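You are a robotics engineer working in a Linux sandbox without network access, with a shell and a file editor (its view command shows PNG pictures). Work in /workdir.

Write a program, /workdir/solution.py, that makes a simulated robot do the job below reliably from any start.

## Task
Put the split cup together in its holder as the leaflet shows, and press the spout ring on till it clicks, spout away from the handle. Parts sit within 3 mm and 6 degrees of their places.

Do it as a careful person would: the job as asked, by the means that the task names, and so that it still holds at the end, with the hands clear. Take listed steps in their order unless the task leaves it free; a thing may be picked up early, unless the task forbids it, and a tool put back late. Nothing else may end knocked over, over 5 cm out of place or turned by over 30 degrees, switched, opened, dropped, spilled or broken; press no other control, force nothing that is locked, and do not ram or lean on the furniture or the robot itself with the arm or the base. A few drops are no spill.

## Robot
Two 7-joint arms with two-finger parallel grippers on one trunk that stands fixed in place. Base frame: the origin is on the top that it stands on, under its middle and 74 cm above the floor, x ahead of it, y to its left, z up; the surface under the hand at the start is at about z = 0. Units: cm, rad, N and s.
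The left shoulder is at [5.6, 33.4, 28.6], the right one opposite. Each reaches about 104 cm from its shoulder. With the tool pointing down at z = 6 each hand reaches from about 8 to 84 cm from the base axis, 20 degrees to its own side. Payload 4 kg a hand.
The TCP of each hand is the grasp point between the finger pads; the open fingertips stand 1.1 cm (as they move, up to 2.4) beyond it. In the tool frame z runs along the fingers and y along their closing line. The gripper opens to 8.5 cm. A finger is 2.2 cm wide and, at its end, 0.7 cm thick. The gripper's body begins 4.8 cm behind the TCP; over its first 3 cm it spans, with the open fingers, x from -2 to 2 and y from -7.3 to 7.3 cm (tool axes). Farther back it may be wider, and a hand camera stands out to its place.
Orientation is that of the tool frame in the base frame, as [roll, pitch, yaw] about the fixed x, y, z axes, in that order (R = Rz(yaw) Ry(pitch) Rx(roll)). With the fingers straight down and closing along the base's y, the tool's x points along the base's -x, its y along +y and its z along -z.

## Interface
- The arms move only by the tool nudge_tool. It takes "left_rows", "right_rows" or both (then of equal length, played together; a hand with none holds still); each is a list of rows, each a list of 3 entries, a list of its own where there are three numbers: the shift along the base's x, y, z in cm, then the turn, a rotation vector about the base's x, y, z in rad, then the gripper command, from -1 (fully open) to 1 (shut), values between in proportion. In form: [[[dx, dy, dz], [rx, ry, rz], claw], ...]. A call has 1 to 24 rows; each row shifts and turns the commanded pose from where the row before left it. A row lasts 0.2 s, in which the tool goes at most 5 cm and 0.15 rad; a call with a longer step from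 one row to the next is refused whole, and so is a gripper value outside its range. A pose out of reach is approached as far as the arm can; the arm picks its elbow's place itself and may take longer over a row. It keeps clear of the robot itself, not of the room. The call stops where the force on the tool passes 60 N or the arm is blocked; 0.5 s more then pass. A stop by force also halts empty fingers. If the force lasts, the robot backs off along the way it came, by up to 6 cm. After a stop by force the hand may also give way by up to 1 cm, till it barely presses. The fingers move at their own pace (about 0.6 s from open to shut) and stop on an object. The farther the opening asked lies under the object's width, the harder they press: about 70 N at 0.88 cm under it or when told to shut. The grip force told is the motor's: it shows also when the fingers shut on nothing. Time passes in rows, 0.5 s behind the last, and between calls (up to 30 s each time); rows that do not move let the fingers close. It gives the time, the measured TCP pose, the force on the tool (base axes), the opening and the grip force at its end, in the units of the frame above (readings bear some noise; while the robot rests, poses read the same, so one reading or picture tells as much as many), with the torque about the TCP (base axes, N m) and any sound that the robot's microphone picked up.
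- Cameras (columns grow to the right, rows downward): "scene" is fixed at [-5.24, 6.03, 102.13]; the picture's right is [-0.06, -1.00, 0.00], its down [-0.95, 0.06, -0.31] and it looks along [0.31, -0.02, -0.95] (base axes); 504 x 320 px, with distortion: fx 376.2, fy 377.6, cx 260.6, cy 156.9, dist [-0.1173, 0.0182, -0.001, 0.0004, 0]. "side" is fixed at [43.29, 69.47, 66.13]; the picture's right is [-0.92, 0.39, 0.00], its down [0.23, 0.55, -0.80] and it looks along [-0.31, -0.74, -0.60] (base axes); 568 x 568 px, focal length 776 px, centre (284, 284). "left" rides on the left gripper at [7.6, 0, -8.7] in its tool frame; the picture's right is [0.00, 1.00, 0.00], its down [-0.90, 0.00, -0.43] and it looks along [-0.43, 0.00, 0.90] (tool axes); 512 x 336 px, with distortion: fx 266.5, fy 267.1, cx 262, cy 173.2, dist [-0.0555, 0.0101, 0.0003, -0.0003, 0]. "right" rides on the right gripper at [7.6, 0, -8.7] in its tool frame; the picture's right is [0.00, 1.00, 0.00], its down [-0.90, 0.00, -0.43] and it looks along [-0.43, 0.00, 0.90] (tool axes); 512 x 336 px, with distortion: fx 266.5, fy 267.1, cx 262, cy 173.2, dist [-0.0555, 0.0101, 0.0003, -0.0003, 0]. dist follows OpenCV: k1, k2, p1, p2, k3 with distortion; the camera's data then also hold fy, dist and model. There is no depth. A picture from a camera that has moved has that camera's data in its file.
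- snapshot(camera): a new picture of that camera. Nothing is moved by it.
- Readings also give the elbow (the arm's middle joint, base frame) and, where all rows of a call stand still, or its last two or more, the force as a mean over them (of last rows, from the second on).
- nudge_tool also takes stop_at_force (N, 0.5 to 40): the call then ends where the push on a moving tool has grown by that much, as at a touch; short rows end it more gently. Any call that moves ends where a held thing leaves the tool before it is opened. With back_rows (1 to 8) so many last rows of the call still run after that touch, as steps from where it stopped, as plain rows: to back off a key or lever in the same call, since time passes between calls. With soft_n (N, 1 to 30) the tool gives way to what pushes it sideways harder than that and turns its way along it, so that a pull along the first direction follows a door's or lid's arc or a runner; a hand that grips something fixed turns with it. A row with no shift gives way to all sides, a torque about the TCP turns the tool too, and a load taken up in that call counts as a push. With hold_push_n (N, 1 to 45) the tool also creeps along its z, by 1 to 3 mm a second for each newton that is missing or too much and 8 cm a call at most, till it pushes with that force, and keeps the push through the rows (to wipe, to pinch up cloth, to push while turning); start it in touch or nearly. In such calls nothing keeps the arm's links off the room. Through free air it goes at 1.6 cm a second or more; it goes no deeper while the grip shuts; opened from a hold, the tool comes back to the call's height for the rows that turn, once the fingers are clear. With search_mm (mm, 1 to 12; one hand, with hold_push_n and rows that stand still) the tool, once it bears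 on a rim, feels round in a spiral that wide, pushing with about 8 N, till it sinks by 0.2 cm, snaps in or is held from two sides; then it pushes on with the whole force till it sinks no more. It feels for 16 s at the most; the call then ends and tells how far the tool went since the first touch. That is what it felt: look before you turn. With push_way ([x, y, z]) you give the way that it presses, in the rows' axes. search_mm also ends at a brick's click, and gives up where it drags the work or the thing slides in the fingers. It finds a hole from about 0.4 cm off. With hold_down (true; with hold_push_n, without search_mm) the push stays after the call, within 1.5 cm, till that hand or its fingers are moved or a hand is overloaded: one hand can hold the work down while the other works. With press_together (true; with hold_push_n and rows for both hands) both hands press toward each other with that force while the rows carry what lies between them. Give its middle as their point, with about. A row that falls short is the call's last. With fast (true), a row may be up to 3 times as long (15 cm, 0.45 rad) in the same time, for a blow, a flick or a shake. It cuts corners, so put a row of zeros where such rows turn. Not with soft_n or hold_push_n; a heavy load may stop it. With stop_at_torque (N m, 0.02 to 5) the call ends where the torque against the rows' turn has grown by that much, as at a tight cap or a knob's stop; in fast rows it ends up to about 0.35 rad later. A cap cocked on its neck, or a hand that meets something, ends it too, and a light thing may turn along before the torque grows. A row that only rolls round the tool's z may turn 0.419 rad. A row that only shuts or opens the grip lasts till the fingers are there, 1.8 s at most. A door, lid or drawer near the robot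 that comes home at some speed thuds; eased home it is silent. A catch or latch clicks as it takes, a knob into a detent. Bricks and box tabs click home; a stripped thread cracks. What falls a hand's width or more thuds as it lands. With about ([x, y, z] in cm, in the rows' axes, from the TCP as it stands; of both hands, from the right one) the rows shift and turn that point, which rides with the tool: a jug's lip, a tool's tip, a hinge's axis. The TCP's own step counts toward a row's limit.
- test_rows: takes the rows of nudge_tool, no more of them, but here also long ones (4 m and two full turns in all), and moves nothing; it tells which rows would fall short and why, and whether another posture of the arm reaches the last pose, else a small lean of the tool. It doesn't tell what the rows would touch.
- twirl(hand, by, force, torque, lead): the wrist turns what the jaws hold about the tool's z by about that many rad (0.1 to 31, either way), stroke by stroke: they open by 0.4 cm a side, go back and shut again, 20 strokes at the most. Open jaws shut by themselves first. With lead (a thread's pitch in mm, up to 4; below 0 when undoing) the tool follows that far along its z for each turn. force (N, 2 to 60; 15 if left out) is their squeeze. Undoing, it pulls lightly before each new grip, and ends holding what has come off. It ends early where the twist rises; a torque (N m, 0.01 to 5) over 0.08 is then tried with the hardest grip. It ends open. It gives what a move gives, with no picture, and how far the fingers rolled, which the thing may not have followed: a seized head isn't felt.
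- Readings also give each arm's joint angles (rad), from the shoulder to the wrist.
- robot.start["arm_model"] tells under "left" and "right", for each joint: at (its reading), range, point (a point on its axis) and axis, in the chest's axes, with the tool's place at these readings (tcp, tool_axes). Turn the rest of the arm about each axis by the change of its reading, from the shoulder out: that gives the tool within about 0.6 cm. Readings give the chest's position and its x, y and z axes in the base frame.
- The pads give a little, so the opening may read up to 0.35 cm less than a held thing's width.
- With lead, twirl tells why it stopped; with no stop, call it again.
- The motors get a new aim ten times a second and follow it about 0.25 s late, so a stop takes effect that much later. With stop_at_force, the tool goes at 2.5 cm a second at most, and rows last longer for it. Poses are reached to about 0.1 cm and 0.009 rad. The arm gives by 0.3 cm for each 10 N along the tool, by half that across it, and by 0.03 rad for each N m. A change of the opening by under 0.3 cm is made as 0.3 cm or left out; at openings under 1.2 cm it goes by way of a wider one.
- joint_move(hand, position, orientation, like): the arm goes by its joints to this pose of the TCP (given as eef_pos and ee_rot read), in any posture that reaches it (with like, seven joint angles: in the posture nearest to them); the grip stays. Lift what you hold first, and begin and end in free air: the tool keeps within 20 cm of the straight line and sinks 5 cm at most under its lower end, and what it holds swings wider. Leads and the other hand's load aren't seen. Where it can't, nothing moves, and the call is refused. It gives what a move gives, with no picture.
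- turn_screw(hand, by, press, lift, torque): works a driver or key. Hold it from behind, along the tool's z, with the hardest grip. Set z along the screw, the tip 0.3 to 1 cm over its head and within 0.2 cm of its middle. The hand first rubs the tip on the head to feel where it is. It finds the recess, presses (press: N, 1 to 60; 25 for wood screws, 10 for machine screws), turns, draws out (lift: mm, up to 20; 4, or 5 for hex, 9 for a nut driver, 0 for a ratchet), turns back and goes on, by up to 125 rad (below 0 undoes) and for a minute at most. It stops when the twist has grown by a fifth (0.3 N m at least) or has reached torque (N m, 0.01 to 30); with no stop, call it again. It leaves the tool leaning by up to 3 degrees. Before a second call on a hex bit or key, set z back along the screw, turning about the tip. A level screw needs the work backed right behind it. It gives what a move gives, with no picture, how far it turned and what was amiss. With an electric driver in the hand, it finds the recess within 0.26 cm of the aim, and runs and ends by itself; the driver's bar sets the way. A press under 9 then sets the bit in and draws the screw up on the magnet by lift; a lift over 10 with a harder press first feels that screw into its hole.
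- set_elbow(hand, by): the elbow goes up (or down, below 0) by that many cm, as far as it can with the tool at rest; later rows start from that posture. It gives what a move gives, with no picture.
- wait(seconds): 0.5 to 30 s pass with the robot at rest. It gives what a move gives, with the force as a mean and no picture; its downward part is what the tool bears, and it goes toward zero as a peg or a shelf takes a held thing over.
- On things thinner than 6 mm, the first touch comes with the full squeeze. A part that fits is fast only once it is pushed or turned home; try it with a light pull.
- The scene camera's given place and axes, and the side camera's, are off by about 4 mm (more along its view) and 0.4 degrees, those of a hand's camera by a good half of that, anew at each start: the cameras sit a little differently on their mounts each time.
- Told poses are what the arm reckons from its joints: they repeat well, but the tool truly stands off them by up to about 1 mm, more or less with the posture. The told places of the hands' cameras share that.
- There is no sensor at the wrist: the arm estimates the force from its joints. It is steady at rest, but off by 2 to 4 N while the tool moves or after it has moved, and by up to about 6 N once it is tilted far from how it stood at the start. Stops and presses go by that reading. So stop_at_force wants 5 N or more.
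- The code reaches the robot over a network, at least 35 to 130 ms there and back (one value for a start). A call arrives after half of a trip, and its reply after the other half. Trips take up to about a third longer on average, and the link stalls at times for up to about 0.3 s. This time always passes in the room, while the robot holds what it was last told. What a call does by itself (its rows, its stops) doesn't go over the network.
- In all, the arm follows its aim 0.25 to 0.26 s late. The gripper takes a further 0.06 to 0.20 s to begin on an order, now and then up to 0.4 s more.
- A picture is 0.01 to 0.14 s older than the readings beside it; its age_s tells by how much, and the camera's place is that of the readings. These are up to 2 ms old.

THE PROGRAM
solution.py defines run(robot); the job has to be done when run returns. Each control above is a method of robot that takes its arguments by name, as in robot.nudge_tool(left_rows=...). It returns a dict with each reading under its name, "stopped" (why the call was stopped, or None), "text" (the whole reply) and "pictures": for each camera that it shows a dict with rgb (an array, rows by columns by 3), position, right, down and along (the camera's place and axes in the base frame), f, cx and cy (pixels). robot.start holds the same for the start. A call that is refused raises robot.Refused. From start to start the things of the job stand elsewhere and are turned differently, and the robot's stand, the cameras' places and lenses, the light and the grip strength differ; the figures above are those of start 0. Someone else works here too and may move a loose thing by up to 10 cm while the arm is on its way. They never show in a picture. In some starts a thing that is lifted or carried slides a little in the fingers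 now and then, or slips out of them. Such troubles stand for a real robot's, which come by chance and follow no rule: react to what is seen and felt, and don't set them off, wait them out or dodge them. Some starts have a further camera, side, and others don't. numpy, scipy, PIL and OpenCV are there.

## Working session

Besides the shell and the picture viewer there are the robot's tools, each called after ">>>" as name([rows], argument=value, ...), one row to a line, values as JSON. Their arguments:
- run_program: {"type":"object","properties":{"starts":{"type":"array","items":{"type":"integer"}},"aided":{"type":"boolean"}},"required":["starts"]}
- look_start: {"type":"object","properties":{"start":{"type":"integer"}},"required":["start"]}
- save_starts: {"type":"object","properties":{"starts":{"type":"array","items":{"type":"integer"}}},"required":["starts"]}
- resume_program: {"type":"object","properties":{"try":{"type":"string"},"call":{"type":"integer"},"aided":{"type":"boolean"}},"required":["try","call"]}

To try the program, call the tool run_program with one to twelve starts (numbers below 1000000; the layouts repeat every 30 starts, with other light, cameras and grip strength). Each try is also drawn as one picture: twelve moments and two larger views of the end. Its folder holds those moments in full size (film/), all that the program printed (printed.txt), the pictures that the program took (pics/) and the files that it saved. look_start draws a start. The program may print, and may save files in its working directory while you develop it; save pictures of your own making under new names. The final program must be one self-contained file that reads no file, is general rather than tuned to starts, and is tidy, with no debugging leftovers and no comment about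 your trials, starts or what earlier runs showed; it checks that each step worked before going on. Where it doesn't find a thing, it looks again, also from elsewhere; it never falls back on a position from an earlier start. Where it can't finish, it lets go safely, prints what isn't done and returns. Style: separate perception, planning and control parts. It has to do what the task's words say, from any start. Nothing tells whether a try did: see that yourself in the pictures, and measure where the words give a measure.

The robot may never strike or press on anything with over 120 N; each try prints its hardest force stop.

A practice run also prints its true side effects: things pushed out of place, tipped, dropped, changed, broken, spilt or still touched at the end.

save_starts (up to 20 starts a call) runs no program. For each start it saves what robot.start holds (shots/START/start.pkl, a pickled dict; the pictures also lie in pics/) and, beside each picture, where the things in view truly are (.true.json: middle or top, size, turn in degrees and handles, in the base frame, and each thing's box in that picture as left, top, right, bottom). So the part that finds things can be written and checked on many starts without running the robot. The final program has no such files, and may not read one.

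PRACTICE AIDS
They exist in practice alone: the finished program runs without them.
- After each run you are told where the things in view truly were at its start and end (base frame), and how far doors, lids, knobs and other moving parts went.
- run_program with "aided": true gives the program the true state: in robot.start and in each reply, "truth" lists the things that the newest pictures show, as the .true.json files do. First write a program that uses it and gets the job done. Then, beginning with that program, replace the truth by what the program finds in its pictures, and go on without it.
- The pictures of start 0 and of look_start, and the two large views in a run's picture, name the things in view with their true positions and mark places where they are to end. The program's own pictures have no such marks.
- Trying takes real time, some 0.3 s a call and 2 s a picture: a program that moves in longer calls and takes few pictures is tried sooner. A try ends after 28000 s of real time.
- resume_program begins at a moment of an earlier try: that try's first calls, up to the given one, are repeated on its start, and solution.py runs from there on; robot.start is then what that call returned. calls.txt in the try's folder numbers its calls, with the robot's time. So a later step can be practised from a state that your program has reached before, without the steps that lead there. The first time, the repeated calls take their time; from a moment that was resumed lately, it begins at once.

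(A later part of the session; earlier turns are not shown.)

View /workdir/v/q.png

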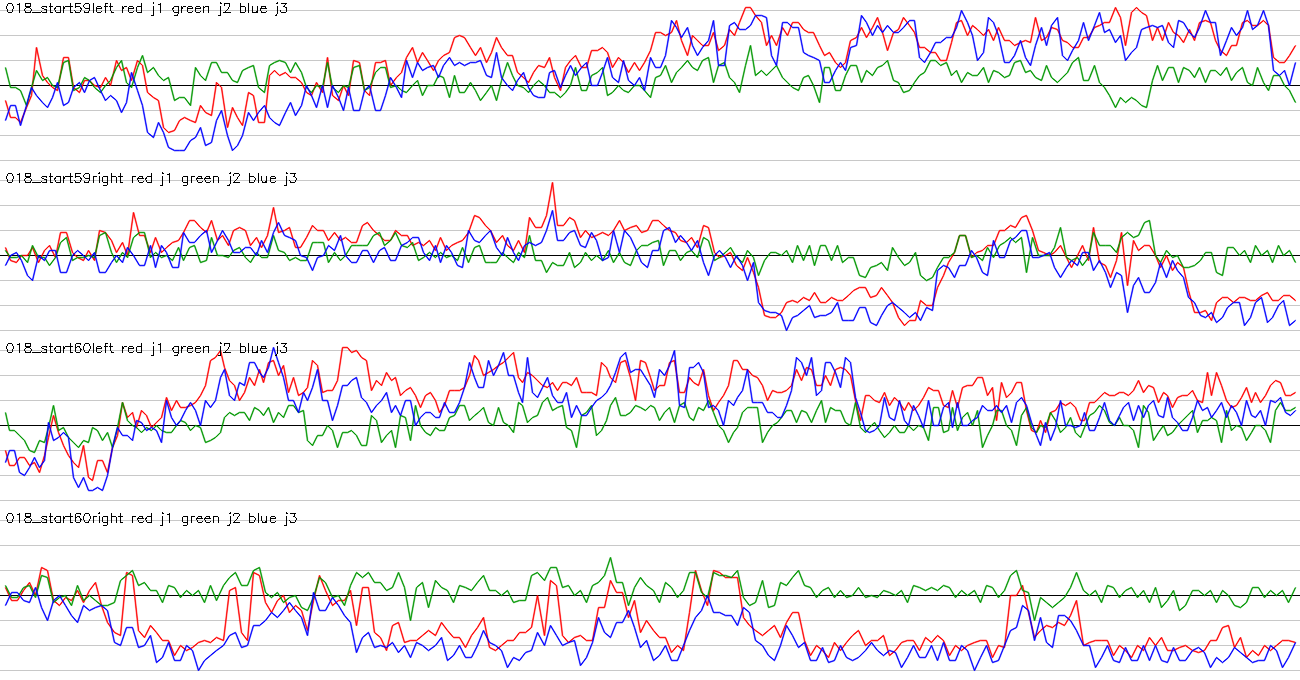

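```bash
cd /workdir; wc -l src/*.py; cat src/f_planning.py
```

```text
  193 src/a_geometry.py
  145 src/b_models.py
  239 src/c_vision.py
  310 src/d_finding.py
  125 src/e_scene.py
  448 src/f_planning.py
  148 src/g_control.py
  364 src/h_job.py
 1972 total


# =====================================================================================
# Planning
# =====================================================================================

DOWN = np.diag([-1.0, 1.0, -1.0, 1.0])
WRIST = (0, 0, -31.0)
TWIST_LIMIT, TILT_LIMIT = 2.75, 1.0
CLEAR = 3.0
FAR_LOOK, NEAR_LOOK, HOVER = 10.0, 3.5, 12.5


def tool_pose(at, yaw, lean=0.0):
    """Fingers down. At yaw 0 the camera is on the -x side; a lean tips the wrist away from it."""
    return pose(at, (0, 0, yaw)) @ pose(turn=(0, lean, 0)) @ DOWN


def backed(tool, by):
    moved = tool.copy()
    moved[:3, 3] -= by * tool[:3, 2]
    return moved


PARKED = {"left": tool_pose((32, 42, 38), np.pi), "right": tool_pose((32, -42, 38), np.pi)}

# Two rounds of places from which the hand cameras see the whole table.
STATIONS = [[("right", tool_pose((26, -32, 38), np.pi / 2)), ("right", tool_pose((38, -8, 38), np.pi, 0.2)),
             ("left", tool_pose((26, 28, 38), -np.pi / 2)), ("left", tool_pose((24, 8, 38), np.pi))],
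            [("left", tool_pose((42, 22, 38), np.pi, 0.2)), ("left", tool_pose((16, 10, 38), -np.pi / 2)),
             ("right", tool_pose((42, -26, 38), np.pi, 0.2)), ("right", tool_pose((16, -12, 38), np.pi / 2)),
             ("right", tool_pose((30, 0, 38), np.pi / 2))]]


# --- Ways for a hand. ------------------------------------------------------------------

def heading(tool):
    return np.arctan2(-tool[1, 0] - tool[0, 1], tool[1, 1] - tool[0, 0])


def tilt_of(tool):
    return np.arccos(min(1.0, max(-1.0, -tool[2, 2])))


def heading_and_tilt(tool):
    """A tool's orientation as a turn about the vertical after a tilt about a level axis."""
    yaw = heading(tool)
    return yaw, Rotation.from_matrix((upright(0, 0, -yaw) @ tool @ DOWN)[:3, :3]).as_rotvec()


def bearing(side, tool):
    """Direction of the wrist from its arm's shoulder."""
    x, y, _ = apply(tool, WRIST) - SHOULDERS[side]
    return np.arctan2(y, x)


def twist_of(side, tool):
    """About how far the last joint stands from the middle of its range."""
    return wrap(heading(tool) - bearing(side, tool) + np.pi)


def turn_for(side, start, twist, goal):
    """The change of heading from start to goal that keeps the last joint within its range."""
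    return twist_of(side, goal) - twist + wrap(bearing(side, goal) - bearing(side, start))


def strain(side, tool):
    """Zero for a pose that an arm reaches with ease, infinite for one that it can't."""
    reach = np.linalg.norm(apply(tool, WRIST) - SHOULDERS[side])
    nearness = max((31 - reach) / 5.5, (reach - 66) / 7, (abs(twist_of(side, tool)) - 2) / (TWIST_LIMIT - 2))
    return np.inf if nearness > 1 else max(nearness, 0) ** 2


def effort(side, tool):
    """What it costs an arm, in tilt and strain, to come to a pose along its fingers."""
    tilt = tilt_of(tool)
    if tilt > TILT_LIMIT:
        return np.inf
    return 2 * tilt ** 2 + strain(side, tool) + strain(side, backed(tool, FAR_LOOK))


def between(start, goal, turn=None, step=4.0, swing=0.13):
    """Poses along a straight move, without the first; turn is the change of heading."""
    (yaw, tilt), (last_yaw, last_tilt) = heading_and_tilt(start), heading_and_tilt(goal)
    turn = wrap(last_yaw - yaw) if turn is None else turn
    shift = goal[:3, 3] - start[:3, 3]
    angle = np.hypot(turn, np.linalg.norm(last_tilt - tilt) * 1.2)
    count = max(1, int(np.ceil(max(np.linalg.norm(shift) / step, angle / swing))))
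    return [pose(start[:3, 3] + share * shift, (yaw + share * turn) * UP)
            @ pose(turn=tilt + share * (last_tilt - tilt)) @ DOWN
            for share in np.arange(1, count + 1) / count]


def gap(body, other):
    """Room between two bodies, up to CLEAR."""
    relative = inverse(other.frame) @ body.frame
    return min(other.shape.nearest(apply(relative, body.shape.feelers), CLEAR),
               body.shape.nearest(apply(inverse(relative), other.shape.feelers), CLEAR))


def room_for(load, tool, obstacles):
    """Least room between the obstacles or the table and the load, whose poses are in the tool frame."""
    room = CLEAR
    for carried in load:
        body = Body(carried.shape, tool @ carried.frame)
        corners = apply(body.frame, body.shape.corners)
        low, high = corners.min(0) - CLEAR, corners.max(0) + CLEAR
        room = min(room, corners[:, 2].min())
        for other in obstacles:
            theirs = apply(other.frame, other.shape.corners)
            if np.all(theirs.min(0) < high) and np.all(theirs.max(0) > low):
                room = min(room, gap(body, other))
    return room


def empty_hand(opening):
    return [Body(gripper(opening), np.eye(4))]


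def round_shoulder(side, path, step):
    """The path, bent outward where it would bring the wrist too near its shoulder."""
    offsets = np.array([apply(tool, WRIST) for tool in path]) - SHOULDERS[side]
    least = min(29.0, *np.linalg.norm(offsets[[0, -1]], axis=1))
    lacks = np.sqrt(np.maximum(least ** 2 - offsets[:, 2] ** 2, 0)) - np.linalg.norm(offsets[:, :2], axis=1)
    bent = [shifted(tool, max(lack, 0) * way) for tool, lack, way in zip(path, lacks, unit(offsets * (1, 1, 0)))]
    return [tool for a, b in zip(bent, bent[1:]) for tool in between(a, b, step=step + 0.9, swing=0.145)]


def routes(side, start, twist, goal, load, obstacles, step):
    """Ways, in legs, from start to goal that keep clear of the obstacles: level ones first, then sloping ones."""
    turn = turn_for(side, start, twist, goal)
    ends = min(room_for(load, start, obstacles), room_for(load, goal, obstacles))
    low, high = sorted((start[2, 3], goal[2, 3]))
    heights = [high + rise for rise in (0, 4, 8, 13, 19, 26, 34) if high + rise < 50]
    for height in heights[:2] + list(np.arange(high - 6, low - 5, -6)) + heights[2:]:
        first, last = (at_height(tool, max(height, tool[2, 3])) for tool in (start, goal))
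        across = round_shoulder(side, [first] + between(first, last, turn, step), step)
        if any(room_for(load, tool, obstacles) < 1.5 for tool in [first] + across):
            continue
        rise, fall = (between(a, b, 0, step) if abs(a[2, 3] - b[2, 3]) > 0.01 else []
                      for a, b in ((start, first), (last, goal)))
        if all(room_for(load, tool, obstacles) >= min(ends, 1.0) - 0.3 for tool in rise + fall):
            yield [leg for leg in (rise, across, fall) if leg]


def way_out(start, load, obstacles, length):
    """Where to go from a tight place: straight up, unless back along the fingers is clearer."""
    ends = shifted(start, length * UP), backed(start, length)
    up, back = (min(room_for(load, tool, obstacles) for tool in between(start, end, 0, 1.0)[2:]) for end in ends)
    return ends[1] if up < min(back, 1.0) - 0.1 and back > 0.2 else ends[0]


# --- Grips. ----------------------------------------------------------------------------

# tool is the tool's pose in the part's frame; width is the part's between the pads. From that
# pose the open fingers feel their way on by up to feel, until they touch what the part lies on.
Grip = namedtuple("Grip", "tool width opening cost feel", defaults=(0.0, 0.0))
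LEANS = np.linspace(-0.8, 0.8, 9)
LET_GO = 1.0


def swung(way, axis, angle):
    return Rotation.from_rotvec(angle * axis).apply(way)


def pinches(point, way, across, depth, width, *more):
    """Grips, with the camera on either side, that come along way, close along across and whose
    fingertips reach by depth past the point."""
    grips = []
    for closing in (across, -across):
        tool = pose(point)
        tool[:3, :3] = np.column_stack([np.cross(closing, way), closing, way])
        grips.append(Grip(backed(tool, fingertip(width) - depth), width, *more))
    return grips


def skims(point, down, across, lean, width, opening, cost):
    """Grips of a part lying with the direction down on a top, which the fingertips touch at the point."""
    way = swung(down, across, lean)
    along_tip = swung(way, across, np.sign(lean) * np.pi / 2) * abs(np.sign(lean))
    slant = 1 / np.cos(lean)
    return pinches(point + 1.1 * along_tip, way, across, -0.45 * slant, width, opening, cost, 0.85 * slant)


def divider_grips(width):
    """Grips that suit the cup, by the edges of the tab, and further ones for moving the divider."""
    final, others = [], []
    for lean in LEANS[4:]:
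        final += pinches((0, 0, 8.25 + 0.4 * lean), swung(-UP, Y, lean), Y, 0.55, TAB_WIDTH, 4.2)
    for lean in (0.7, 0.8, 0.9):
        final += skims((0.15, 0, 8.6), X, Y, lean, TAB_WIDTH, 4.2, 0.5)
    for lean in (-0.8, -0.4, 0, 0.4, 0.8):
        others += skims((0.15, 0, 8.9 - 0.4 * abs(lean)), X, Y, lean, TAB_WIDTH, 4.2, 0.5)
        for y in np.array([-1, 1]) * max(2.7, width / 2 - 1.3):
            others += skims((0.15, y, DIVIDER_BODY / 2), X, UP, lean, DIVIDER_BODY, FULL_OPENING, 0.7)
        if width < DIVIDER_BODY:
            for z in (1.5, 3.75, 6.0):
                others += skims((0.15, 0, z), X, Y, lean, width, FULL_OPENING, 0.3)
        for y, z in [(y, z) for y in (-1, 0, 1) for z in (-1, 0, 1) if y or z]:
            point = (0, y * (width / 2 - 0.9), 8.6 if (y, z) == (0, 1) else 3.75 + 2.85 * z)
            others += pinches(point, swung(unit(-y * Y - z * UP), X, lean), X, 0.7, 0.3, 2.2)
    return final, others


def handle_grips():
    """Grips that suit the rail, across the loop, and further ones for moving the handle."""
    final, others = [], []
    for opening in (4.0, 2.8):
        for lean in LEANS:
            final += pinches((0, 0.7 + 0.6 * abs(lean), 4.2), swung(-UP, X, lean), X, 2.4 - abs(lean),
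                             1.45, opening, (4 - opening) / 3)
        for lean in (-0.7, -0.35, 0):
            others += pinches((0, 1.2, 2.4), swung(-Y, X, lean), X, 1.0, 1.45, opening, (4 - opening) / 3)
    for lean in LEANS:
        others += pinches((0, 0, 3.6), swung(-UP, Y, lean), Y, 1.6 - 0.6 * abs(lean), 4.38, 6.2)
        others += pinches((0, -1.6, 4.0), swung(-UP, X, lean), X, 1.0, 2.2, 3.8, 0.3)
    for lean in LEANS[::2]:
        for across, width in ((Y, 4.38), (UP, HANDLE_TOP)):
            others += skims((0.6, 0, 2.4), X, across, lean, width, width + 1.8, 0.2)
    return final, others


def ring_grips():
    """Grips of the collar's wall."""
    final = []
    for angle in np.linspace(-2.4, 2.4, 13):
        out = swung(Y, UP, angle)
        for lean in LEANS[1:-1]:
            final += pinches(4.48 * out + (1.8 + 0.7 * abs(lean)) * UP, swung(-UP, out, lean), out, 0.6,
                             0.4, 2.2, 0.3 * abs(angle))
    return final, []


def with_twins(kind, grips):
    return [grip._replace(tool=twin @ grip.tool) for grip in grips for twin in kind.twins]


_GRIPS = {**{kind: divider_grips(DIVIDER_WIDTHS[kind.colour]) for kind in DIVIDERS},
          HANDLE: handle_grips(), RING: ring_grips()}
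FINAL_GRIPS = {kind: with_twins(kind, final) for kind, (final, _) in _GRIPS.items()}
ALL_GRIPS = {kind: with_twins(kind, final + others) for kind, (final, others) in _GRIPS.items()}


def centred(held, grip):
    """A part's pose in the tool after the closing fingers have pushed it between them."""
    planned = inverse(grip.tool)
    turn = turn_between(planned, held) * (0, 1, 0)
    shift = apply(held, grip.tool[:3, 3]) * (1, 0, 1)
    return pose(shift, turn) @ planned


# --- Plans: which hand takes which part how, and where to. -----------------------------

Plan = namedtuple("Plan", "cost side part grip goal")


def direct_plans(part, goal):
    """Plans that bring a part to its goal in one grip, rated by the arm's effort alone."""
    found = []
    for grip in FINAL_GRIPS[part.kind]:
        for side in SHOULDERS:
            cost = grip.cost + effort(side, part.where @ grip.tool)
            if np.isfinite(cost):
                found += [Plan(cost + effort(side, end @ grip.tool), side, part, grip, end)
                          for end in (goal @ twin for twin in part.kind.twins)]
    return [plan for plan in found if np.isfinite(plan.cost)]


def openness(spots, obstacles):
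    """How good spots on the table are: with room round them, and in easy reach of both hands."""
    spots = np.asarray(spots) * (1, 1, 0) + UP
    room = np.min([body.shape.distance(apply(inverse(body.frame), spots)) for body in obstacles], 0)
    reach = np.linalg.norm(spots[:, None, :2] - np.array(list(SHOULDERS.values()))[:, :2], axis=2)
    return np.minimum(room, 11) - 0.4 * np.maximum(28 - reach.min(1), 0) - 0.06 * np.maximum(reach.max(1) - 55, 0)


def free_spots(obstacles, count):
    """(cost, spot) pairs for the most open spots on the table."""
    spots = np.array([(x, y, 0.0) for x in range(14, 54, 2) for y in range(-44, 45, 2)])
    best = best_distinct(zip(openness(spots, obstacles), spots), count, lambda a, b: np.linalg.norm(a - b) < 14)
    return [(0.5 * (best[0][0] - merit), spot) for merit, spot in best]


def resting_places(scene, part, goal):
    """(cost, pose) pairs for a part on free places of the table; the cost is that of going on from there."""
    places, obstacles = [], scene.bodies(part)
    for cost, (x, y, _) in free_spots(obstacles, 3):
        for down in part.kind.downs:
            for rest in turned(part.kind.shape.resting(down), step=np.pi / 4):
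                there = Part(part.kind, ON_TABLE, shifted(rest, (x, y, 0)))
                onward = next(clear_plans(direct_plans(there, goal), obstacles), None)
                places.append((cost + (onward.cost if onward else 10.0), there.where))
    return places


def put_downs(side, part, grip, places):
    """Plans to lay a held part on one of the places, or as near to its attitude as the hand can tilt."""
    found = []
    for cost, rest in places:
        tool = rest @ grip.tool
        excess = max(0.0, tilt_of(tool) - 0.85)
        if excess < 0.8:
            if excess:
                tipped = nudged(tool, np.concatenate([np.zeros(3), excess * unit(turn_onto(tool[:3, 2], -UP))]))
                rest = part.kind.shape.raised(tipped @ inverse(grip.tool), 0)
                tool = rest @ grip.tool
            lift = max(0.0, -gripper(grip.width).underside(tool)) * UP
            found.append(Plan(cost + 7 * excess + effort(side, tool), side, part, grip, shifted(rest, lift)))
    return [plan for plan in found if np.isfinite(plan.cost)]


def staging_plans(part, places):
    """Plans that bring a part to a place from which it can be taken anew."""
    found = []
    for grip in ALL_GRIPS[part.kind]:
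        for side in SHOULDERS:
            cost = grip.cost + effort(side, part.where @ grip.tool)
            if np.isfinite(cost):
                best = sorted(put_downs(side, part, grip, places), key=lambda plan: plan.cost)[:4]
                found += [plan._replace(cost=plan.cost + cost) for plan in best]
    return found


def can_be_taken(part, obstacles):
    return any(min(effort(side, part.where @ grip.tool) for side in SHOULDERS) < 2
               and pick_cost(part, grip, obstacles, 0.6) < np.inf for grip in ALL_GRIPS[part.kind])


def slides(part, obstacles):
    """(cost, shift) pairs that bring a part to where a grip has room, or at least toward the open."""
    shape, lengths, found = part.kind.shape, np.arange(1.5, 16, 1.5), []
    middle, lifted = apply(part.where, shape.middle), shifted(part.where, 0.6 * UP)
    for way in revolve([(1, 0)], np.arange(24) * np.pi / 12):
        shifts = lengths[:, None] * way
        gaps = [min(gap(Body(shape, shifted(lifted, shift)), other) for other in obstacles) for shift in shifts]
        squeeze = np.maximum.accumulate(np.maximum(np.negative(gaps), 0))
        gains = openness(middle + shifts, obstacles) - openness([middle], obstacles)
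        costs = np.where(squeeze < 0.75, 5 * squeeze + 0.15 * lengths - gains, np.inf)
        found += [(costs[n], gains[n], shifts[n]) for n in np.argsort(costs)[::2] if np.isfinite(costs[n])]
    rated = []
    for cost, gain, shift in sorted(found, key=lambda row: row[0])[:30]:
        freed = can_be_taken(Part(part.kind, ON_TABLE, shifted(part.where, shift)), obstacles)
        if freed or gain > 0.5:
            rated.append((cost + 4 * (not freed), shift))
    return sorted(rated, key=lambda pair: pair[0])[:8]


def drag_plans(part, obstacles):
    """Plans to pull a part that no grip reaches into the open, with shut fingertips pressed on its top."""
    shape, back, ways = part.kind.shape, inverse(part.where), slides(part, obstacles)
    middle, found = apply(part.where, shape.middle), []
    for offset in np.array([(x, y, 0) for x in (-2, 0, 2) for y in (-2, 0, 2)]):
        above = middle + offset + 20 * UP
        depth = shape.first_hit(apply(back, above), apply(back, [above - UP]))[0]
        for yaw, lean in product(np.arange(12) * np.pi / 6, (0, -0.45, 0.45)) if np.isfinite(depth) else []:
            tool = backed(tool_pose(above - (depth - 0.7 - 1.1 * abs(lean)) * UP, yaw, lean), fingertip(0))
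            grip = Grip(back @ tool, 0.0, 0.0, 0.3 * np.linalg.norm(offset))
            for side, (cost, shift) in product(SHOULDERS, ways):
                cost += grip.cost + effort(side, tool) + strain(side, shifted(tool, shift))
                found.append(Plan(cost, side, part, grip, shifted(part.where, shift)))
    return [plan for plan in found if np.isfinite(plan.cost)]


def pick_cost(part, grip, obstacles, least=0.25):
    """What it costs, in tight room and poor sight, to take a part with this grip."""
    tool, room = part.where @ grip.tool, CLEAR
    for by in (0, NEAR_LOOK / 2, NEAR_LOOK, FAR_LOOK):
        room = min(room, room_for(empty_hand(grip.opening), backed(tool, by), obstacles))
        if room < least:
            return np.inf
    alike = [apply(inverse(tool), body.frame[:3, 3]) for body in obstacles if body.colour == part.kind.colour]
    blends = any(-5 < x < 0 and abs(y) < 3 for x, y, _ in alike)
    return 2 * max(0, 1.3 - room) + 0.5 * blends


def has_room_to_end(plan, obstacles):
    """A drag needs room all along its way; a part held by its very edge may be let go a little high."""
    grip = plan.grip
    end = shifted(plan.goal @ grip.tool, (0.3 + grip.feel / 2) * UP)
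    tools = [end] if grip.width else between(plan.part.where @ grip.tool, end, step=1.5)
    return all(room_for(empty_hand(grip.width + LET_GO), tool, obstacles) > 0.1 for tool in tools)


def clear_plans(candidates, bodies, tried=()):
    """The plans that have room at both ends, the best first; tried lists the (side, tool pose) of earlier picks."""
    queue = sorted((plan.cost, n, False, plan) for n, plan in enumerate(candidates))
    picks = {}
    while queue:
        cost, n, checked, plan = heapq.heappop(queue)
        if checked:
            yield plan._replace(cost=cost)
            continue
        obstacles = [body for body in bodies if body.frame is not plan.part.where]
        key = plan.part, id(plan.grip)
        if key not in picks:
            picks[key] = pick_cost(plan.part, plan.grip, obstacles)
        if np.isfinite(picks[key]) and has_room_to_end(plan, obstacles):
            tool = plan.part.where @ plan.grip.tool
            repeats = sum(side == plan.side and np.all(np.less(gap_between(tool, other), (3, 0.3)))
                          for side, other in tried)
            heapq.heappush(queue, (cost + picks[key] + 1.5 * repeats, n, True, plan))


def plan_paths(plan, start, twist):
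    """The legs of a plan in outline, for asking the arm whether it reaches along them."""
    pick, put = plan.part.where @ plan.grip.tool, plan.goal @ plan.grip.tool
    look, level = backed(pick, FAR_LOOK), plan.part.kind.shape.raised(plan.goal, HOVER + 2) @ plan.grip.tool
    lifted, high = at_height(pick, level[2, 3]), at_height(look, max(look[2, 3], start[2, 3] - 12))

    def across(a, twist, b):
        return round_shoulder(plan.side, [a] + between(a, b, turn_for(plan.side, a, twist, b)), 4.0)

    return [across(start, twist, high), [look, pick, lifted],
            across(lifted, twist_of(plan.side, lifted), level), [put]]


# --- Poses for looking and pressing. ---------------------------------------------------

PRESS_OPENING = 8.3


def over_cup(side, cup, twist):
    """A pose from which the hand's camera sees the cup and its holder from close by."""
    tool = tool_pose(apply(cup, (0, 0, 20)), 0)
    return tool_pose(tool[:3, 3], bearing(side, tool) + np.pi + twist)


def round_point(point, obstacles):
    """(side, tool pose) pairs from which the hand cameras see a point on the table from three sides."""
    stations = []
    for yaw in (0, 2.1, 4.2):
        tools = [(abs(skew) + height / 10 - back / 10, upright(*point[:2], yaw + skew) @ tool_pose((-back, 0, height), 0))
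                 for skew in (0, 0.6, -0.6) for height in (22, 30) for back in (8, 0)]
        rated = sorted(((cost + 2 * strain(side, tool), side, tool) for cost, tool in tools for side in SHOULDERS),
                       key=lambda row: row[0])
        stations += islice(((side, tool) for cost, side, tool in rated if np.isfinite(cost)
                            and room_for(empty_hand(FULL_OPENING), tool, obstacles) > 2), 1)
    return sorted(stations, key=lambda station: (station[0], twist_of(*station)))


def press_poses(scene, ring):
    """(side, tool pose in the cup) pairs with a fingertip on the collar at either side, the best first."""
    height = RING_RESTS + RING_TOP + fingertip(PRESS_OPENING)
    tools = [tool_pose((0, 0, height), yaw + skew) for yaw in (np.pi / 2, -np.pi / 2) for skew in (0, 0.6, -0.6)]
    rated = [(strain(side, scene.cup @ tool) + 0.5 * abs(tool[0, 0]), side, tool)
             for side in SHOULDERS for tool in tools
             if room_for(empty_hand(PRESS_OPENING), scene.cup @ tool, scene.bodies(ring)) > 0.3]
    return [(side, tool) for cost, side, tool in sorted(rated, key=lambda row: row[0]) if np.isfinite(cost)]
```

```bash
cd /workdir; cat src/g_control.py
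```

```text
# =====================================================================================
# Control
# =====================================================================================


class Trouble(Exception):
    """A step did not go as planned; the job looks again and tries anew."""


class Link:
    """The robot and its latest readings."""

    def __init__(self, robot):
        self.robot, self.readings = robot, dict(robot.start)
        self.snapped = False

    def call(self, name, **arguments):
        try:
            reply = getattr(self.robot, name)(**arguments)
        except self.robot.Refused as refusal:
            raise Trouble(f"{name} was refused: {refusal}")
        self.readings.update(reply)
        self.snapped |= any(line.startswith("heard") and ("snap" in line or "click" in line)
                            for line in reply.get("text", "").splitlines())
        return reply

    def picture(self, camera):
        return self.call("snapshot", camera=camera)["pictures"][camera]


class Hand:
    """One arm with its gripper and camera.

    aim is the commanded pose of the tool, part what the hand holds and held that part's pose in
    the tool. mount corrects the camera's told place; cup is the cup's pose as this hand sees it.
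    """

    def __init__(self, link, side):
        self.link, self.side = link, side
        self.claw = 1 - 2 * min(self.opening / FULL_OPENING, 1.0)
        self.aim, self.mount, self.cup = self.tool, np.eye(4), None
        self.part = self.held = None

    def _read(self, name):
        return np.array(self.link.readings[f"{self.side}_{name}"], float)

    @property
    def tool(self):
        return pose(self._read("eef_pos"), Rotation.from_euler("xyz", self._read("ee_rot")).as_rotvec())

    @property
    def opening(self):
        return float(self._read("width"))

    @property
    def force(self):
        return self._read("force")

    @property
    def twist(self):
        joint = self._read("joint angles")[6] * (1 if self.side == "right" else -1)
        return joint + wrap(twist_of(self.side, self.tool) - joint)

    @property
    def load(self):
        """The hand and what it holds, in the tool frame."""
        return empty_hand(self.opening) + ([Body(self.part.kind.shape, self.held)] if self.part else [])

    def _rows(self, path):
        return [[(b[:3, 3] - a[:3, 3]).tolist(), turn_between(a, b).tolist(), self.claw]
                for a, b in zip([self.aim] + path, path)]

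    def can_follow(self, legs):
        """Whether the arm reaches along these paths, one after the other."""
        stride = int(np.ceil(sum(map(len, legs)) / (24 - len(legs))))
        keys = [tool for leg in legs for tool in leg[::-stride][::-1]]
        try:
            reply = self.link.call("test_rows", **{self.side + "_rows": self._rows(keys)})
        except Trouble:
            return False
        return "fall short" not in reply["text"]

    def follow(self, path, **options):
        """Go through the poses; gives the reason if the arm stopped early."""
        for first in range(0, len(path), 24):
            piece = path[first:first + 24]
            reply = self.link.call("nudge_tool", **{self.side + "_rows": self._rows(piece)}, **options)
            stopped = reply["stopped"] or ("out of reach" if "out of reach" in reply["text"] else None)
            self.aim = self.tool if stopped else piece[-1]
            if self.part is not None and self.opening < 0.15:
                name, self.part = self.part.kind.name, None
                raise Trouble(f"the {name} slipped out of the fingers")
            if stopped:
                return stopped
        return None

    def move(self, goal, step=3.0, **options):
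        """A straight move. Fingers that only touch a thing may be told that it left them; they go on."""
        stopped = self.follow(between(self.aim, goal, step=step), **options)
        if stopped and "left the tool" in stopped and self.part is None:
            stopped = self.follow(between(self.aim, goal, step=step), **options)
        return stopped

    def reach(self, goal, step=3.0, **options):
        """A straight move that has to arrive."""
        stopped = self.move(goal, step, **options)
        if stopped:
            raise Trouble(f"the {self.side} hand was stopped: {stopped}")

    def settle(self, goal, point=(0, 0, 0), within=0.03, tries=4):
        """Small steps until a point that rides with the tool stands over its place at the goal."""
        for _ in range(tries):
            error = apply(goal, point) - apply(self.tool, point)
            if np.linalg.norm(error[:2]) < within and abs(error[2]) < 0.12:
                break
            self.follow([shifted(self.aim, 0.8 * error)])

    def withdraw(self, length, obstacles):
        self.reach(way_out(self.aim, self.load, obstacles, length), 0.8)

    def route_to(self, goal, obstacles):
        for legs in routes(self.side, self.aim, self.twist, goal, self.load, obstacles, 3.0 if self.part else 4.0):
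            if self.can_follow(legs):
                return sum(legs, [])
        return None

    def travel(self, goal, obstacles):
        """Go round the obstacles to a pose in free air, where any offset left by a contact shows."""
        path = self.route_to(goal, obstacles)
        if path is None:
            raise Trouble(f"the {self.side} hand has no way to {goal[:3, 3].round(1)}")
        stopped = self.follow(path)
        distance, angle = gap_between(self.tool, goal)
        if stopped and (distance > 0.6 or angle > 0.05):
            raise Trouble(f"the {self.side} hand did not arrive: {stopped}")
        if distance > 0.3 or angle > 0.02:
            self.aim = self.tool

    def set_opening(self, width):
        claw = float(np.clip(1 - 2 * width / FULL_OPENING, -1, 1))
        if abs(claw - self.claw) > 0.01:
            self.claw = claw
            self.follow([self.aim])

    def look(self):
        return View(self.link.picture(self.side), self.tool, self.opening).correct(self.mount)
```

```bash
cd /workdir; cat src/h_job.py
```

```text
# =====================================================================================
# The job
# =====================================================================================

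# Where to try a part that does not go into its guide, beside the place that the pictures give.
ENTRY_OFFSETS = [(0, 0), (0, 0), (0.15, 0), (-0.15, 0), (0, 0.15), (0, -0.15), (0.15, 0.15), (-0.15, -0.15),
                 (0.15, -0.15), (-0.15, 0.15), (0.3, 0), (-0.3, 0), (0, 0.3), (0, -0.3)]
ATTEMPTS = 8


class Job:
    """done counts the leaflet's steps that are finished; plan is the one being carried out."""

    def __init__(self, robot):
        self.link = Link(robot)
        self.hands = {side: Hand(self.link, side) for side in SHOULDERS}
        self.scene = Scene()
        self.done, self.plan, self.tried = 0, None, []

    @property
    def kind(self):
        return STEPS[self.done][0]

    @property
    def goal(self):
        return self.scene.cup @ STEPS[self.done][1]

    # --- Looking. ----------------------------------------------------------------------

    def park(self, hand):
        if gap_between(hand.aim, PARKED[hand.side])[0] > 1:
            hand.travel(PARKED[hand.side], self.scene.bodies())

    def take(self, side):
        """The hand of this side, with the other one out of its way."""
        for hand in self.hands.values():
            if hand.side != side:
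                self.park(hand)
        return self.hands[side]

    def look_from(self, stations):
        """(hand, view) pairs from those of the stations that can be reached."""
        looks = []
        for side, tool in stations:
            with suppress(Trouble):
                hand = self.take(side)
                hand.set_opening(FULL_OPENING)
                hand.travel(tool, self.scene.bodies())
                looks.append((hand, hand.look()))
        log("LOOKS", len(looks), "of", len(stations))  # DEV
        return looks

    def get_bearings(self):
        """Find the leaflet and the cup, calibrate both hand cameras on the cup, then find the parts."""
        scene = self.scene
        for hand in self.hands.values():
            hand.move(at_height(hand.aim, max(hand.aim[2, 3], PARKED[hand.side][2, 3])))
        for hand in self.hands.values():
            self.park(hand)
        overview, looks = [View(self.link.picture("scene"))], []
        for stations in STATIONS:
            looks += self.look_from(stations)
            views = [view for _, view in looks]
            scene.leaflet = find_leaflet(overview + views)
            scene.cup = find_cup(views, scene.bodies(HOLDER, CUP))
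            if scene.leaflet is not None and scene.cup is not None:
                break
        if scene.cup is None:
            raise Trouble("the cup was not found")
        for side in SHOULDERS:
            looks += self.calibrate(side)
        scene.find_parts([view.correct(hand.mount) for hand, view in looks])
        log("SCENE", [(p.kind.name, None if p.where is None else vec(p.where)[[0, 1, 5]]) for p in scene.parts])  # DEV

    def calibrate(self, side):
        hand, looks = self.hands[side], []
        for twists in ((-1.5, 0, 1.5), (2.2, 0.7, -0.7, -2.2)):
            looks += self.look_from([(side, over_cup(side, self.scene.cup, twist)) for twist in twists])
            found = calibrate([view for _, view in looks], self.scene.cup, self.scene.bodies(HOLDER, CUP))
            if found:
                hand.cup, hand.mount = found
                self.scene.cup = hand.cup
                log("CAL", side, vec(hand.cup), vec(hand.mount))  # DEV
                return looks
        raise Trouble(f"the {side} camera could not be calibrated on the cup")

    def locate(self, part, point, views=()):
        """Look for a lost part round a point from close by; False if it is not there."""
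        views = [view for _, view in self.look_from(round_point(point, self.scene.bodies()))] + list(views)
        at_cup = part.kind is self.kind and np.linalg.norm((point - self.goal[:3, 3])[:2]) < 8
        return bool(views) and self.scene.find_lost(part, views, point, self.goal if at_cup else None)

    def survey(self):
        """Look over the table anew, and from elsewhere if a part of the kind that is next is not found."""
        scene, views = self.scene, []
        for stations in STATIONS:
            views += [view for _, view in self.look_from(stations)]
            if not views:
                continue
            scene.find_parts(views)
            overview = [View(self.link.picture("scene"))]
            for part in scene.loose():
                if part.where is None:
                    points = traces(overview + views, part.kind.colour, scene.bodies())[:2]
                    log("TRACES", part.kind.name, np.round(points, 1).tolist())  # DEV
                    any(self.locate(part, point, views) for point in points + [self.goal[:3, 3]])
            log("SCENE", [(p.kind.name, None if p.where is None else vec(p.where)[[0, 1, 5]]) for p in self.scene.parts])  # DEV
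            if all(part.where is not None for part in scene.loose(self.kind)):
                return

    # --- Taking a part. ----------------------------------------------------------------

    def reachable(self, candidates):
        """The best of the plans that has room and that its arm can follow, or None."""
        for plan in islice(clear_plans(candidates, self.scene.bodies(), self.tried), 30):
            hand = self.take(plan.side)
            if hand.can_follow(plan_paths(plan, hand.aim, hand.twist)):
                log("PLAN", plan.side, round(plan.cost, 2), plan.part.kind.name, vec(plan.part.where), "grip", plan.grip.width, plan.grip.opening, round(plan.grip.feel, 1), "tilt", round(tilt_of(plan.part.where @ plan.grip.tool), 2), round(tilt_of(plan.goal @ plan.grip.tool), 2), "to", apply(plan.goal, plan.part.kind.shape.middle).round(1))  # DEV
                return plan
        return None

    def choose(self):
        """A plan for the next part and the action that carries it out. Fallen dividers go before racked ones."""
        scene, goal = self.scene, self.goal
        known = [part for part in scene.loose(self.kind) if part.where is not None]
        ways = [(self.put_in, lambda part: direct_plans(part, goal)),
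                (self.put_aside, lambda part: staging_plans(part, resting_places(scene, part, goal))),
                (self.drag, lambda part: drag_plans(part, scene.bodies(part)) if part.play is not IN_RACK else [])]
        for racked, (action, plans_for) in product((False, True), ways):
            plan = self.reachable([plan for part in known if (part.play is IN_RACK) == racked
                                   for plan in plans_for(part)])
            if plan:
                return plan, action
        raise Trouble(f"no hand can take the {self.kind.name}" if known else f"no {self.kind.name} is in sight")

    def close_in(self, plan):
        """Bring the open hand to the part, looking twice; False if the plan no longer fits."""
        hand, part, grip = self.hands[plan.side], plan.part, plan.grip
        hand.set_opening(grip.opening)
        hand.travel(backed(part.where @ grip.tool, FAR_LOOK), self.scene.bodies())
        for next_distance, search in ((NEAR_LOOK, True), (0.0, False)):
            expected = part.where
            if not self.scene.follow_part(part, hand.look(), search):
                raise Trouble(f"the {part.kind.name} is not where it was")
            distance, angle = gap_between(part.where, expected)
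            if distance > 1.0 or angle > 0.15 or np.isinf(pick_cost(part, grip, self.scene.bodies(part), 0.05)):
                hand.reach(backed(expected @ grip.tool, FAR_LOOK))
                return False
            hand.reach(backed(part.where @ grip.tool, next_distance), 1.0, stop_at_force=12)
        hand.settle(part.where @ grip.tool, within=0.08, tries=2)
        return True

    def pick(self, plan):
        hand, part, grip = self.hands[plan.side], plan.part, plan.grip
        if grip.feel and hand.move(backed(hand.aim, -grip.feel), 0.08, stop_at_force=6):
            hand.move(backed(hand.aim, fingertip(grip.width) - fingertip(grip.opening)), 0.1)
        hand.set_opening(0)
        log("GRIP", vec(inverse(part.where @ grip.tool) @ hand.tool), hand.opening, hand.force)  # DEV
        if abs(hand.opening - grip.width) > 0.3:
            hand.set_opening(grip.opening)
            raise Trouble(f"the fingers did not close on the {part.kind.name} as they should")
        hand.part, hand.held = part, centred(inverse(hand.tool) @ part.where, grip)
        part.lose()
        hand.withdraw(10, self.scene.bodies())

    # --- Putting a part down or in. ----------------------------------------------------

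    def let_go(self, hand):
        part, hand.part = hand.part, None
        part.where = hand.tool @ hand.held
        hand.set_opening(hand.opening + LET_GO)
        hand.reach(backed(hand.aim, 6), 1.5)

    def set_down(self, hand, goal):
        """Lower the held part to the table until it touches, and let it go there."""
        tool = goal @ inverse(hand.held)
        hand.travel(shifted(tool, 4 * UP), self.scene.bodies())
        if not hand.move(shifted(tool, 1.0 * UP), 0.3, stop_at_force=8):
            hand.move(shifted(tool, -1.5 * UP), 0.1, stop_at_force=6)
        self.let_go(hand)

    def find_again(self, plan):
        if not self.locate(plan.part, apply(plan.goal, plan.part.kind.shape.middle)):
            raise Trouble(f"the {plan.part.kind.name} is not seen where it was left")

    def put_aside(self, plan):
        """Lay the part on a free place, to take it anew from there."""
        self.pick(plan)
        self.set_down(self.hands[plan.side], plan.goal)
        self.find_again(plan)

    def drag(self, plan):
        """Pull the part over the table with shut fingertips."""
        hand, part = self.hands[plan.side], plan.part
        shift = (plan.goal[:3, 3] - part.where[:3, 3]) * (1, 1, 0)
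        if not hand.move(shifted(hand.aim, -2 * UP), 0.1, stop_at_force=6):
            raise Trouble(f"the fingertips did not meet the {part.kind.name}")
        hand.move(shifted(hand.aim, shift), 0.5, hold_push_n=7, push_way=[0, 0, -1])
        hand.aim, part.where = hand.tool, plan.goal
        hand.withdraw(8, self.scene.bodies(part))
        self.find_again(plan)

    def take_aim(self, hand):
        """Look at the held part over the cup; gives the cup's pose as seen from here."""
        kind = hand.part.kind
        cup, held, in_place, seen = self.scene.sight_held(hand.look(), hand.cup, kind, hand.held, hand.opening)
        if not in_place:
            raise Trouble("the cup is not seen in its place")
        if not seen:
            raise Trouble(f"the {kind.name} is not seen in the fingers")
        hand.held = held
        return cup

    def insert(self, hand, goal):
        """Lower the held part into its guide toward the goal, a pose in the cup; gives the height left."""
        kind = hand.part.kind
        bottom = kind.shape.underside(goal)

        def tool_at(z, offset=(0, 0)):
            return cup @ shifted(goal, (*offset, z - bottom)) @ inverse(hand.held)

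        def height():
            return kind.shape.underside(inverse(cup) @ hand.tool @ hand.held)

        cup = hand.cup
        hand.travel(tool_at(HOVER), self.scene.bodies())
        cup = self.take_aim(hand)
        hand.reach(tool_at(CUP_RIM + 1.0), 1.5)
        cup = self.take_aim(hand)
        for offset in ENTRY_OFFSETS:
            hand.move(tool_at(kind.entry + 0.3, offset), 0.5, stop_at_force=8)
            cup = self.take_aim(hand)
            hand.settle(tool_at(kind.entry + 0.25, offset), apply(hand.held, kind.shape.middle))
            log("OFF", vec(inverse(cup) @ hand.tool @ hand.held))  # DEV
            hand.move(shifted(hand.aim, (kind.guided - 0.35 - kind.entry - 0.25) * UP), 0.12, stop_at_force=8)
            log("ENTRY", kind.name, offset, round(height(), 2), "in" if height() < kind.guided else "BLOCK")  # DEV
            if height() < kind.guided:
                break
        else:
            raise Trouble(f"the {kind.name} does not enter")
        if height() > bottom + 1:
            if not hand.move(tool_at(bottom + 0.7, np.divide(offset, 2)), 0.5, stop_at_force=12):
                hand.move(tool_at(bottom - 0.5, np.divide(offset, 2)), 0.1, stop_at_force=7)
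        log("DOWN", vec(inverse(cup) @ hand.tool @ hand.held))  # DEV
        return height() - bottom

    def put_in(self, plan):
        """Put the part in its place and see that it is there. No guide sets the ring's turn, so that is measured."""
        hand, part = self.hands[plan.side], plan.part
        goal = inverse(self.scene.cup) @ plan.goal
        self.pick(plan)
        short = self.insert(hand, goal)
        self.let_go(hand)
        if part.kind is not RING and short < 0.5 and self.scene.sight_placed(part, hand.look(), hand.cup @ goal):
            part.where = plan.goal
        else:
            self.find_again(plan)

    def press_ring(self, ring):
        """Press the ring down with both fingertips of one hand until it clicks."""
        for side, tool in press_poses(self.scene, ring):
            hand = self.take(side)
            tool = hand.cup @ tool
            hand.set_opening(PRESS_OPENING)
            if hand.route_to(shifted(tool, 4 * UP), self.scene.bodies()):
                break
        else:
            raise Trouble("no hand can reach over the ring")
        hand.travel(shifted(tool, 4 * UP), self.scene.bodies())
        hand.reach(shifted(tool, 0.8 * UP), 1.0, stop_at_force=12)
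        hand.settle(shifted(tool, 0.8 * UP), within=0.06, tries=2)
        self.link.snapped = False
        hand.move(shifted(hand.aim, -1.6 * UP), 0.1, stop_at_force=6)
        for _ in range(10):
            if self.link.snapped or hand.move(shifted(hand.aim, -0.35 * UP), 0.15):
                break
        hand.reach(shifted(tool, 6 * UP), 1.0)
        if not self.link.snapped:
            raise Trouble("the ring did not click")
        ring.where = at_height(self.goal, RING_HOME)
        if not self.scene.sight_placed(ring, hand.look(), ring.where):
            print("The ring clicked, but is not clearly seen on the cup.")

    # --- The whole. --------------------------------------------------------------------

    def do_step(self):
        """Bring a part of the next kind to its goal, by way of the table if one grip will not do."""
        for _ in range(ATTEMPTS):
            for part in self.scene.loose(self.kind):
                if part.where is not None and part.kind.apart(part.where, self.goal) < 0.6:
                    if part.kind is RING:
                        self.press_ring(part)
                    else:
                        part.where = self.goal
                    part.placed = True
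                    return
            self.plan, action = self.choose()
            self.tried.append((self.plan.side, self.plan.part.where @ self.plan.grip.tool))
            if self.close_in(self.plan):
                action(self.plan)
        raise Trouble(f"the {self.kind.name} does not come to its place")

    def empty(self, hand):
        """Lay what a hand holds on a free place of the table."""
        grip = Grip(inverse(hand.held), hand.opening, hand.opening)
        plans = put_downs(hand.side, hand.part, grip, resting_places(self.scene, hand.part, self.goal))
        for plan in sorted(plans, key=lambda plan: plan.cost)[:10]:
            if hand.route_to(shifted(plan.goal @ grip.tool, 4 * UP), self.scene.bodies()):
                return self.set_down(hand, plan.goal)
        hand.move(at_height(hand.aim, 0), 0.3, stop_at_force=7)
        self.let_go(hand)

    def back_out(self):
        """After a trouble, get both hands free and empty."""
        for hand in self.hands.values():
            with suppress(Trouble):
                if hand.aim[2, 3] < 25:
                    hand.withdraw(10, self.scene.bodies())
            with suppress(Trouble):
                if hand.part is not None:
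                    self.empty(hand)
        if self.plan is not None:
            self.plan.part.lose()
        self.plan = None

    def persist(self, action, look_again=None):
        """Try an action until it works."""
        for attempt in range(ATTEMPTS):
            try:
                if attempt and look_again:
                    look_again()
                return action()
            except Trouble as trouble:
                print(f"Trouble: {trouble}.")
                log("TROUBLE", trouble)  # DEV
                self.back_out()
        raise Trouble(f"{ATTEMPTS} attempts failed")

    def assemble(self):
        self.persist(self.get_bearings)
        while self.done < len(STEPS):
            self.persist(self.do_step, self.survey)
            self.done, self.plan, self.tried = self.done + 1, None, []

    def finish(self):
        """Leave the hands open and clear, and say how far the job got."""
        self.back_out()
        for hand in self.hands.values():
            with suppress(Trouble):
                self.park(hand)
        left = [kind.name for kind, _ in STEPS[self.done:]]
        print("Not in place: " + ", ".join(left) + "." if left else "The cup is assembled.")


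def run(robot):
    job = Job(robot)
    try:
        job.assemble()
    except Exception as error:
        print(f"Stopped: {error}.")
        log("STOPPED", __import__("traceback").format_exc())  # DEV
    job.finish()
```

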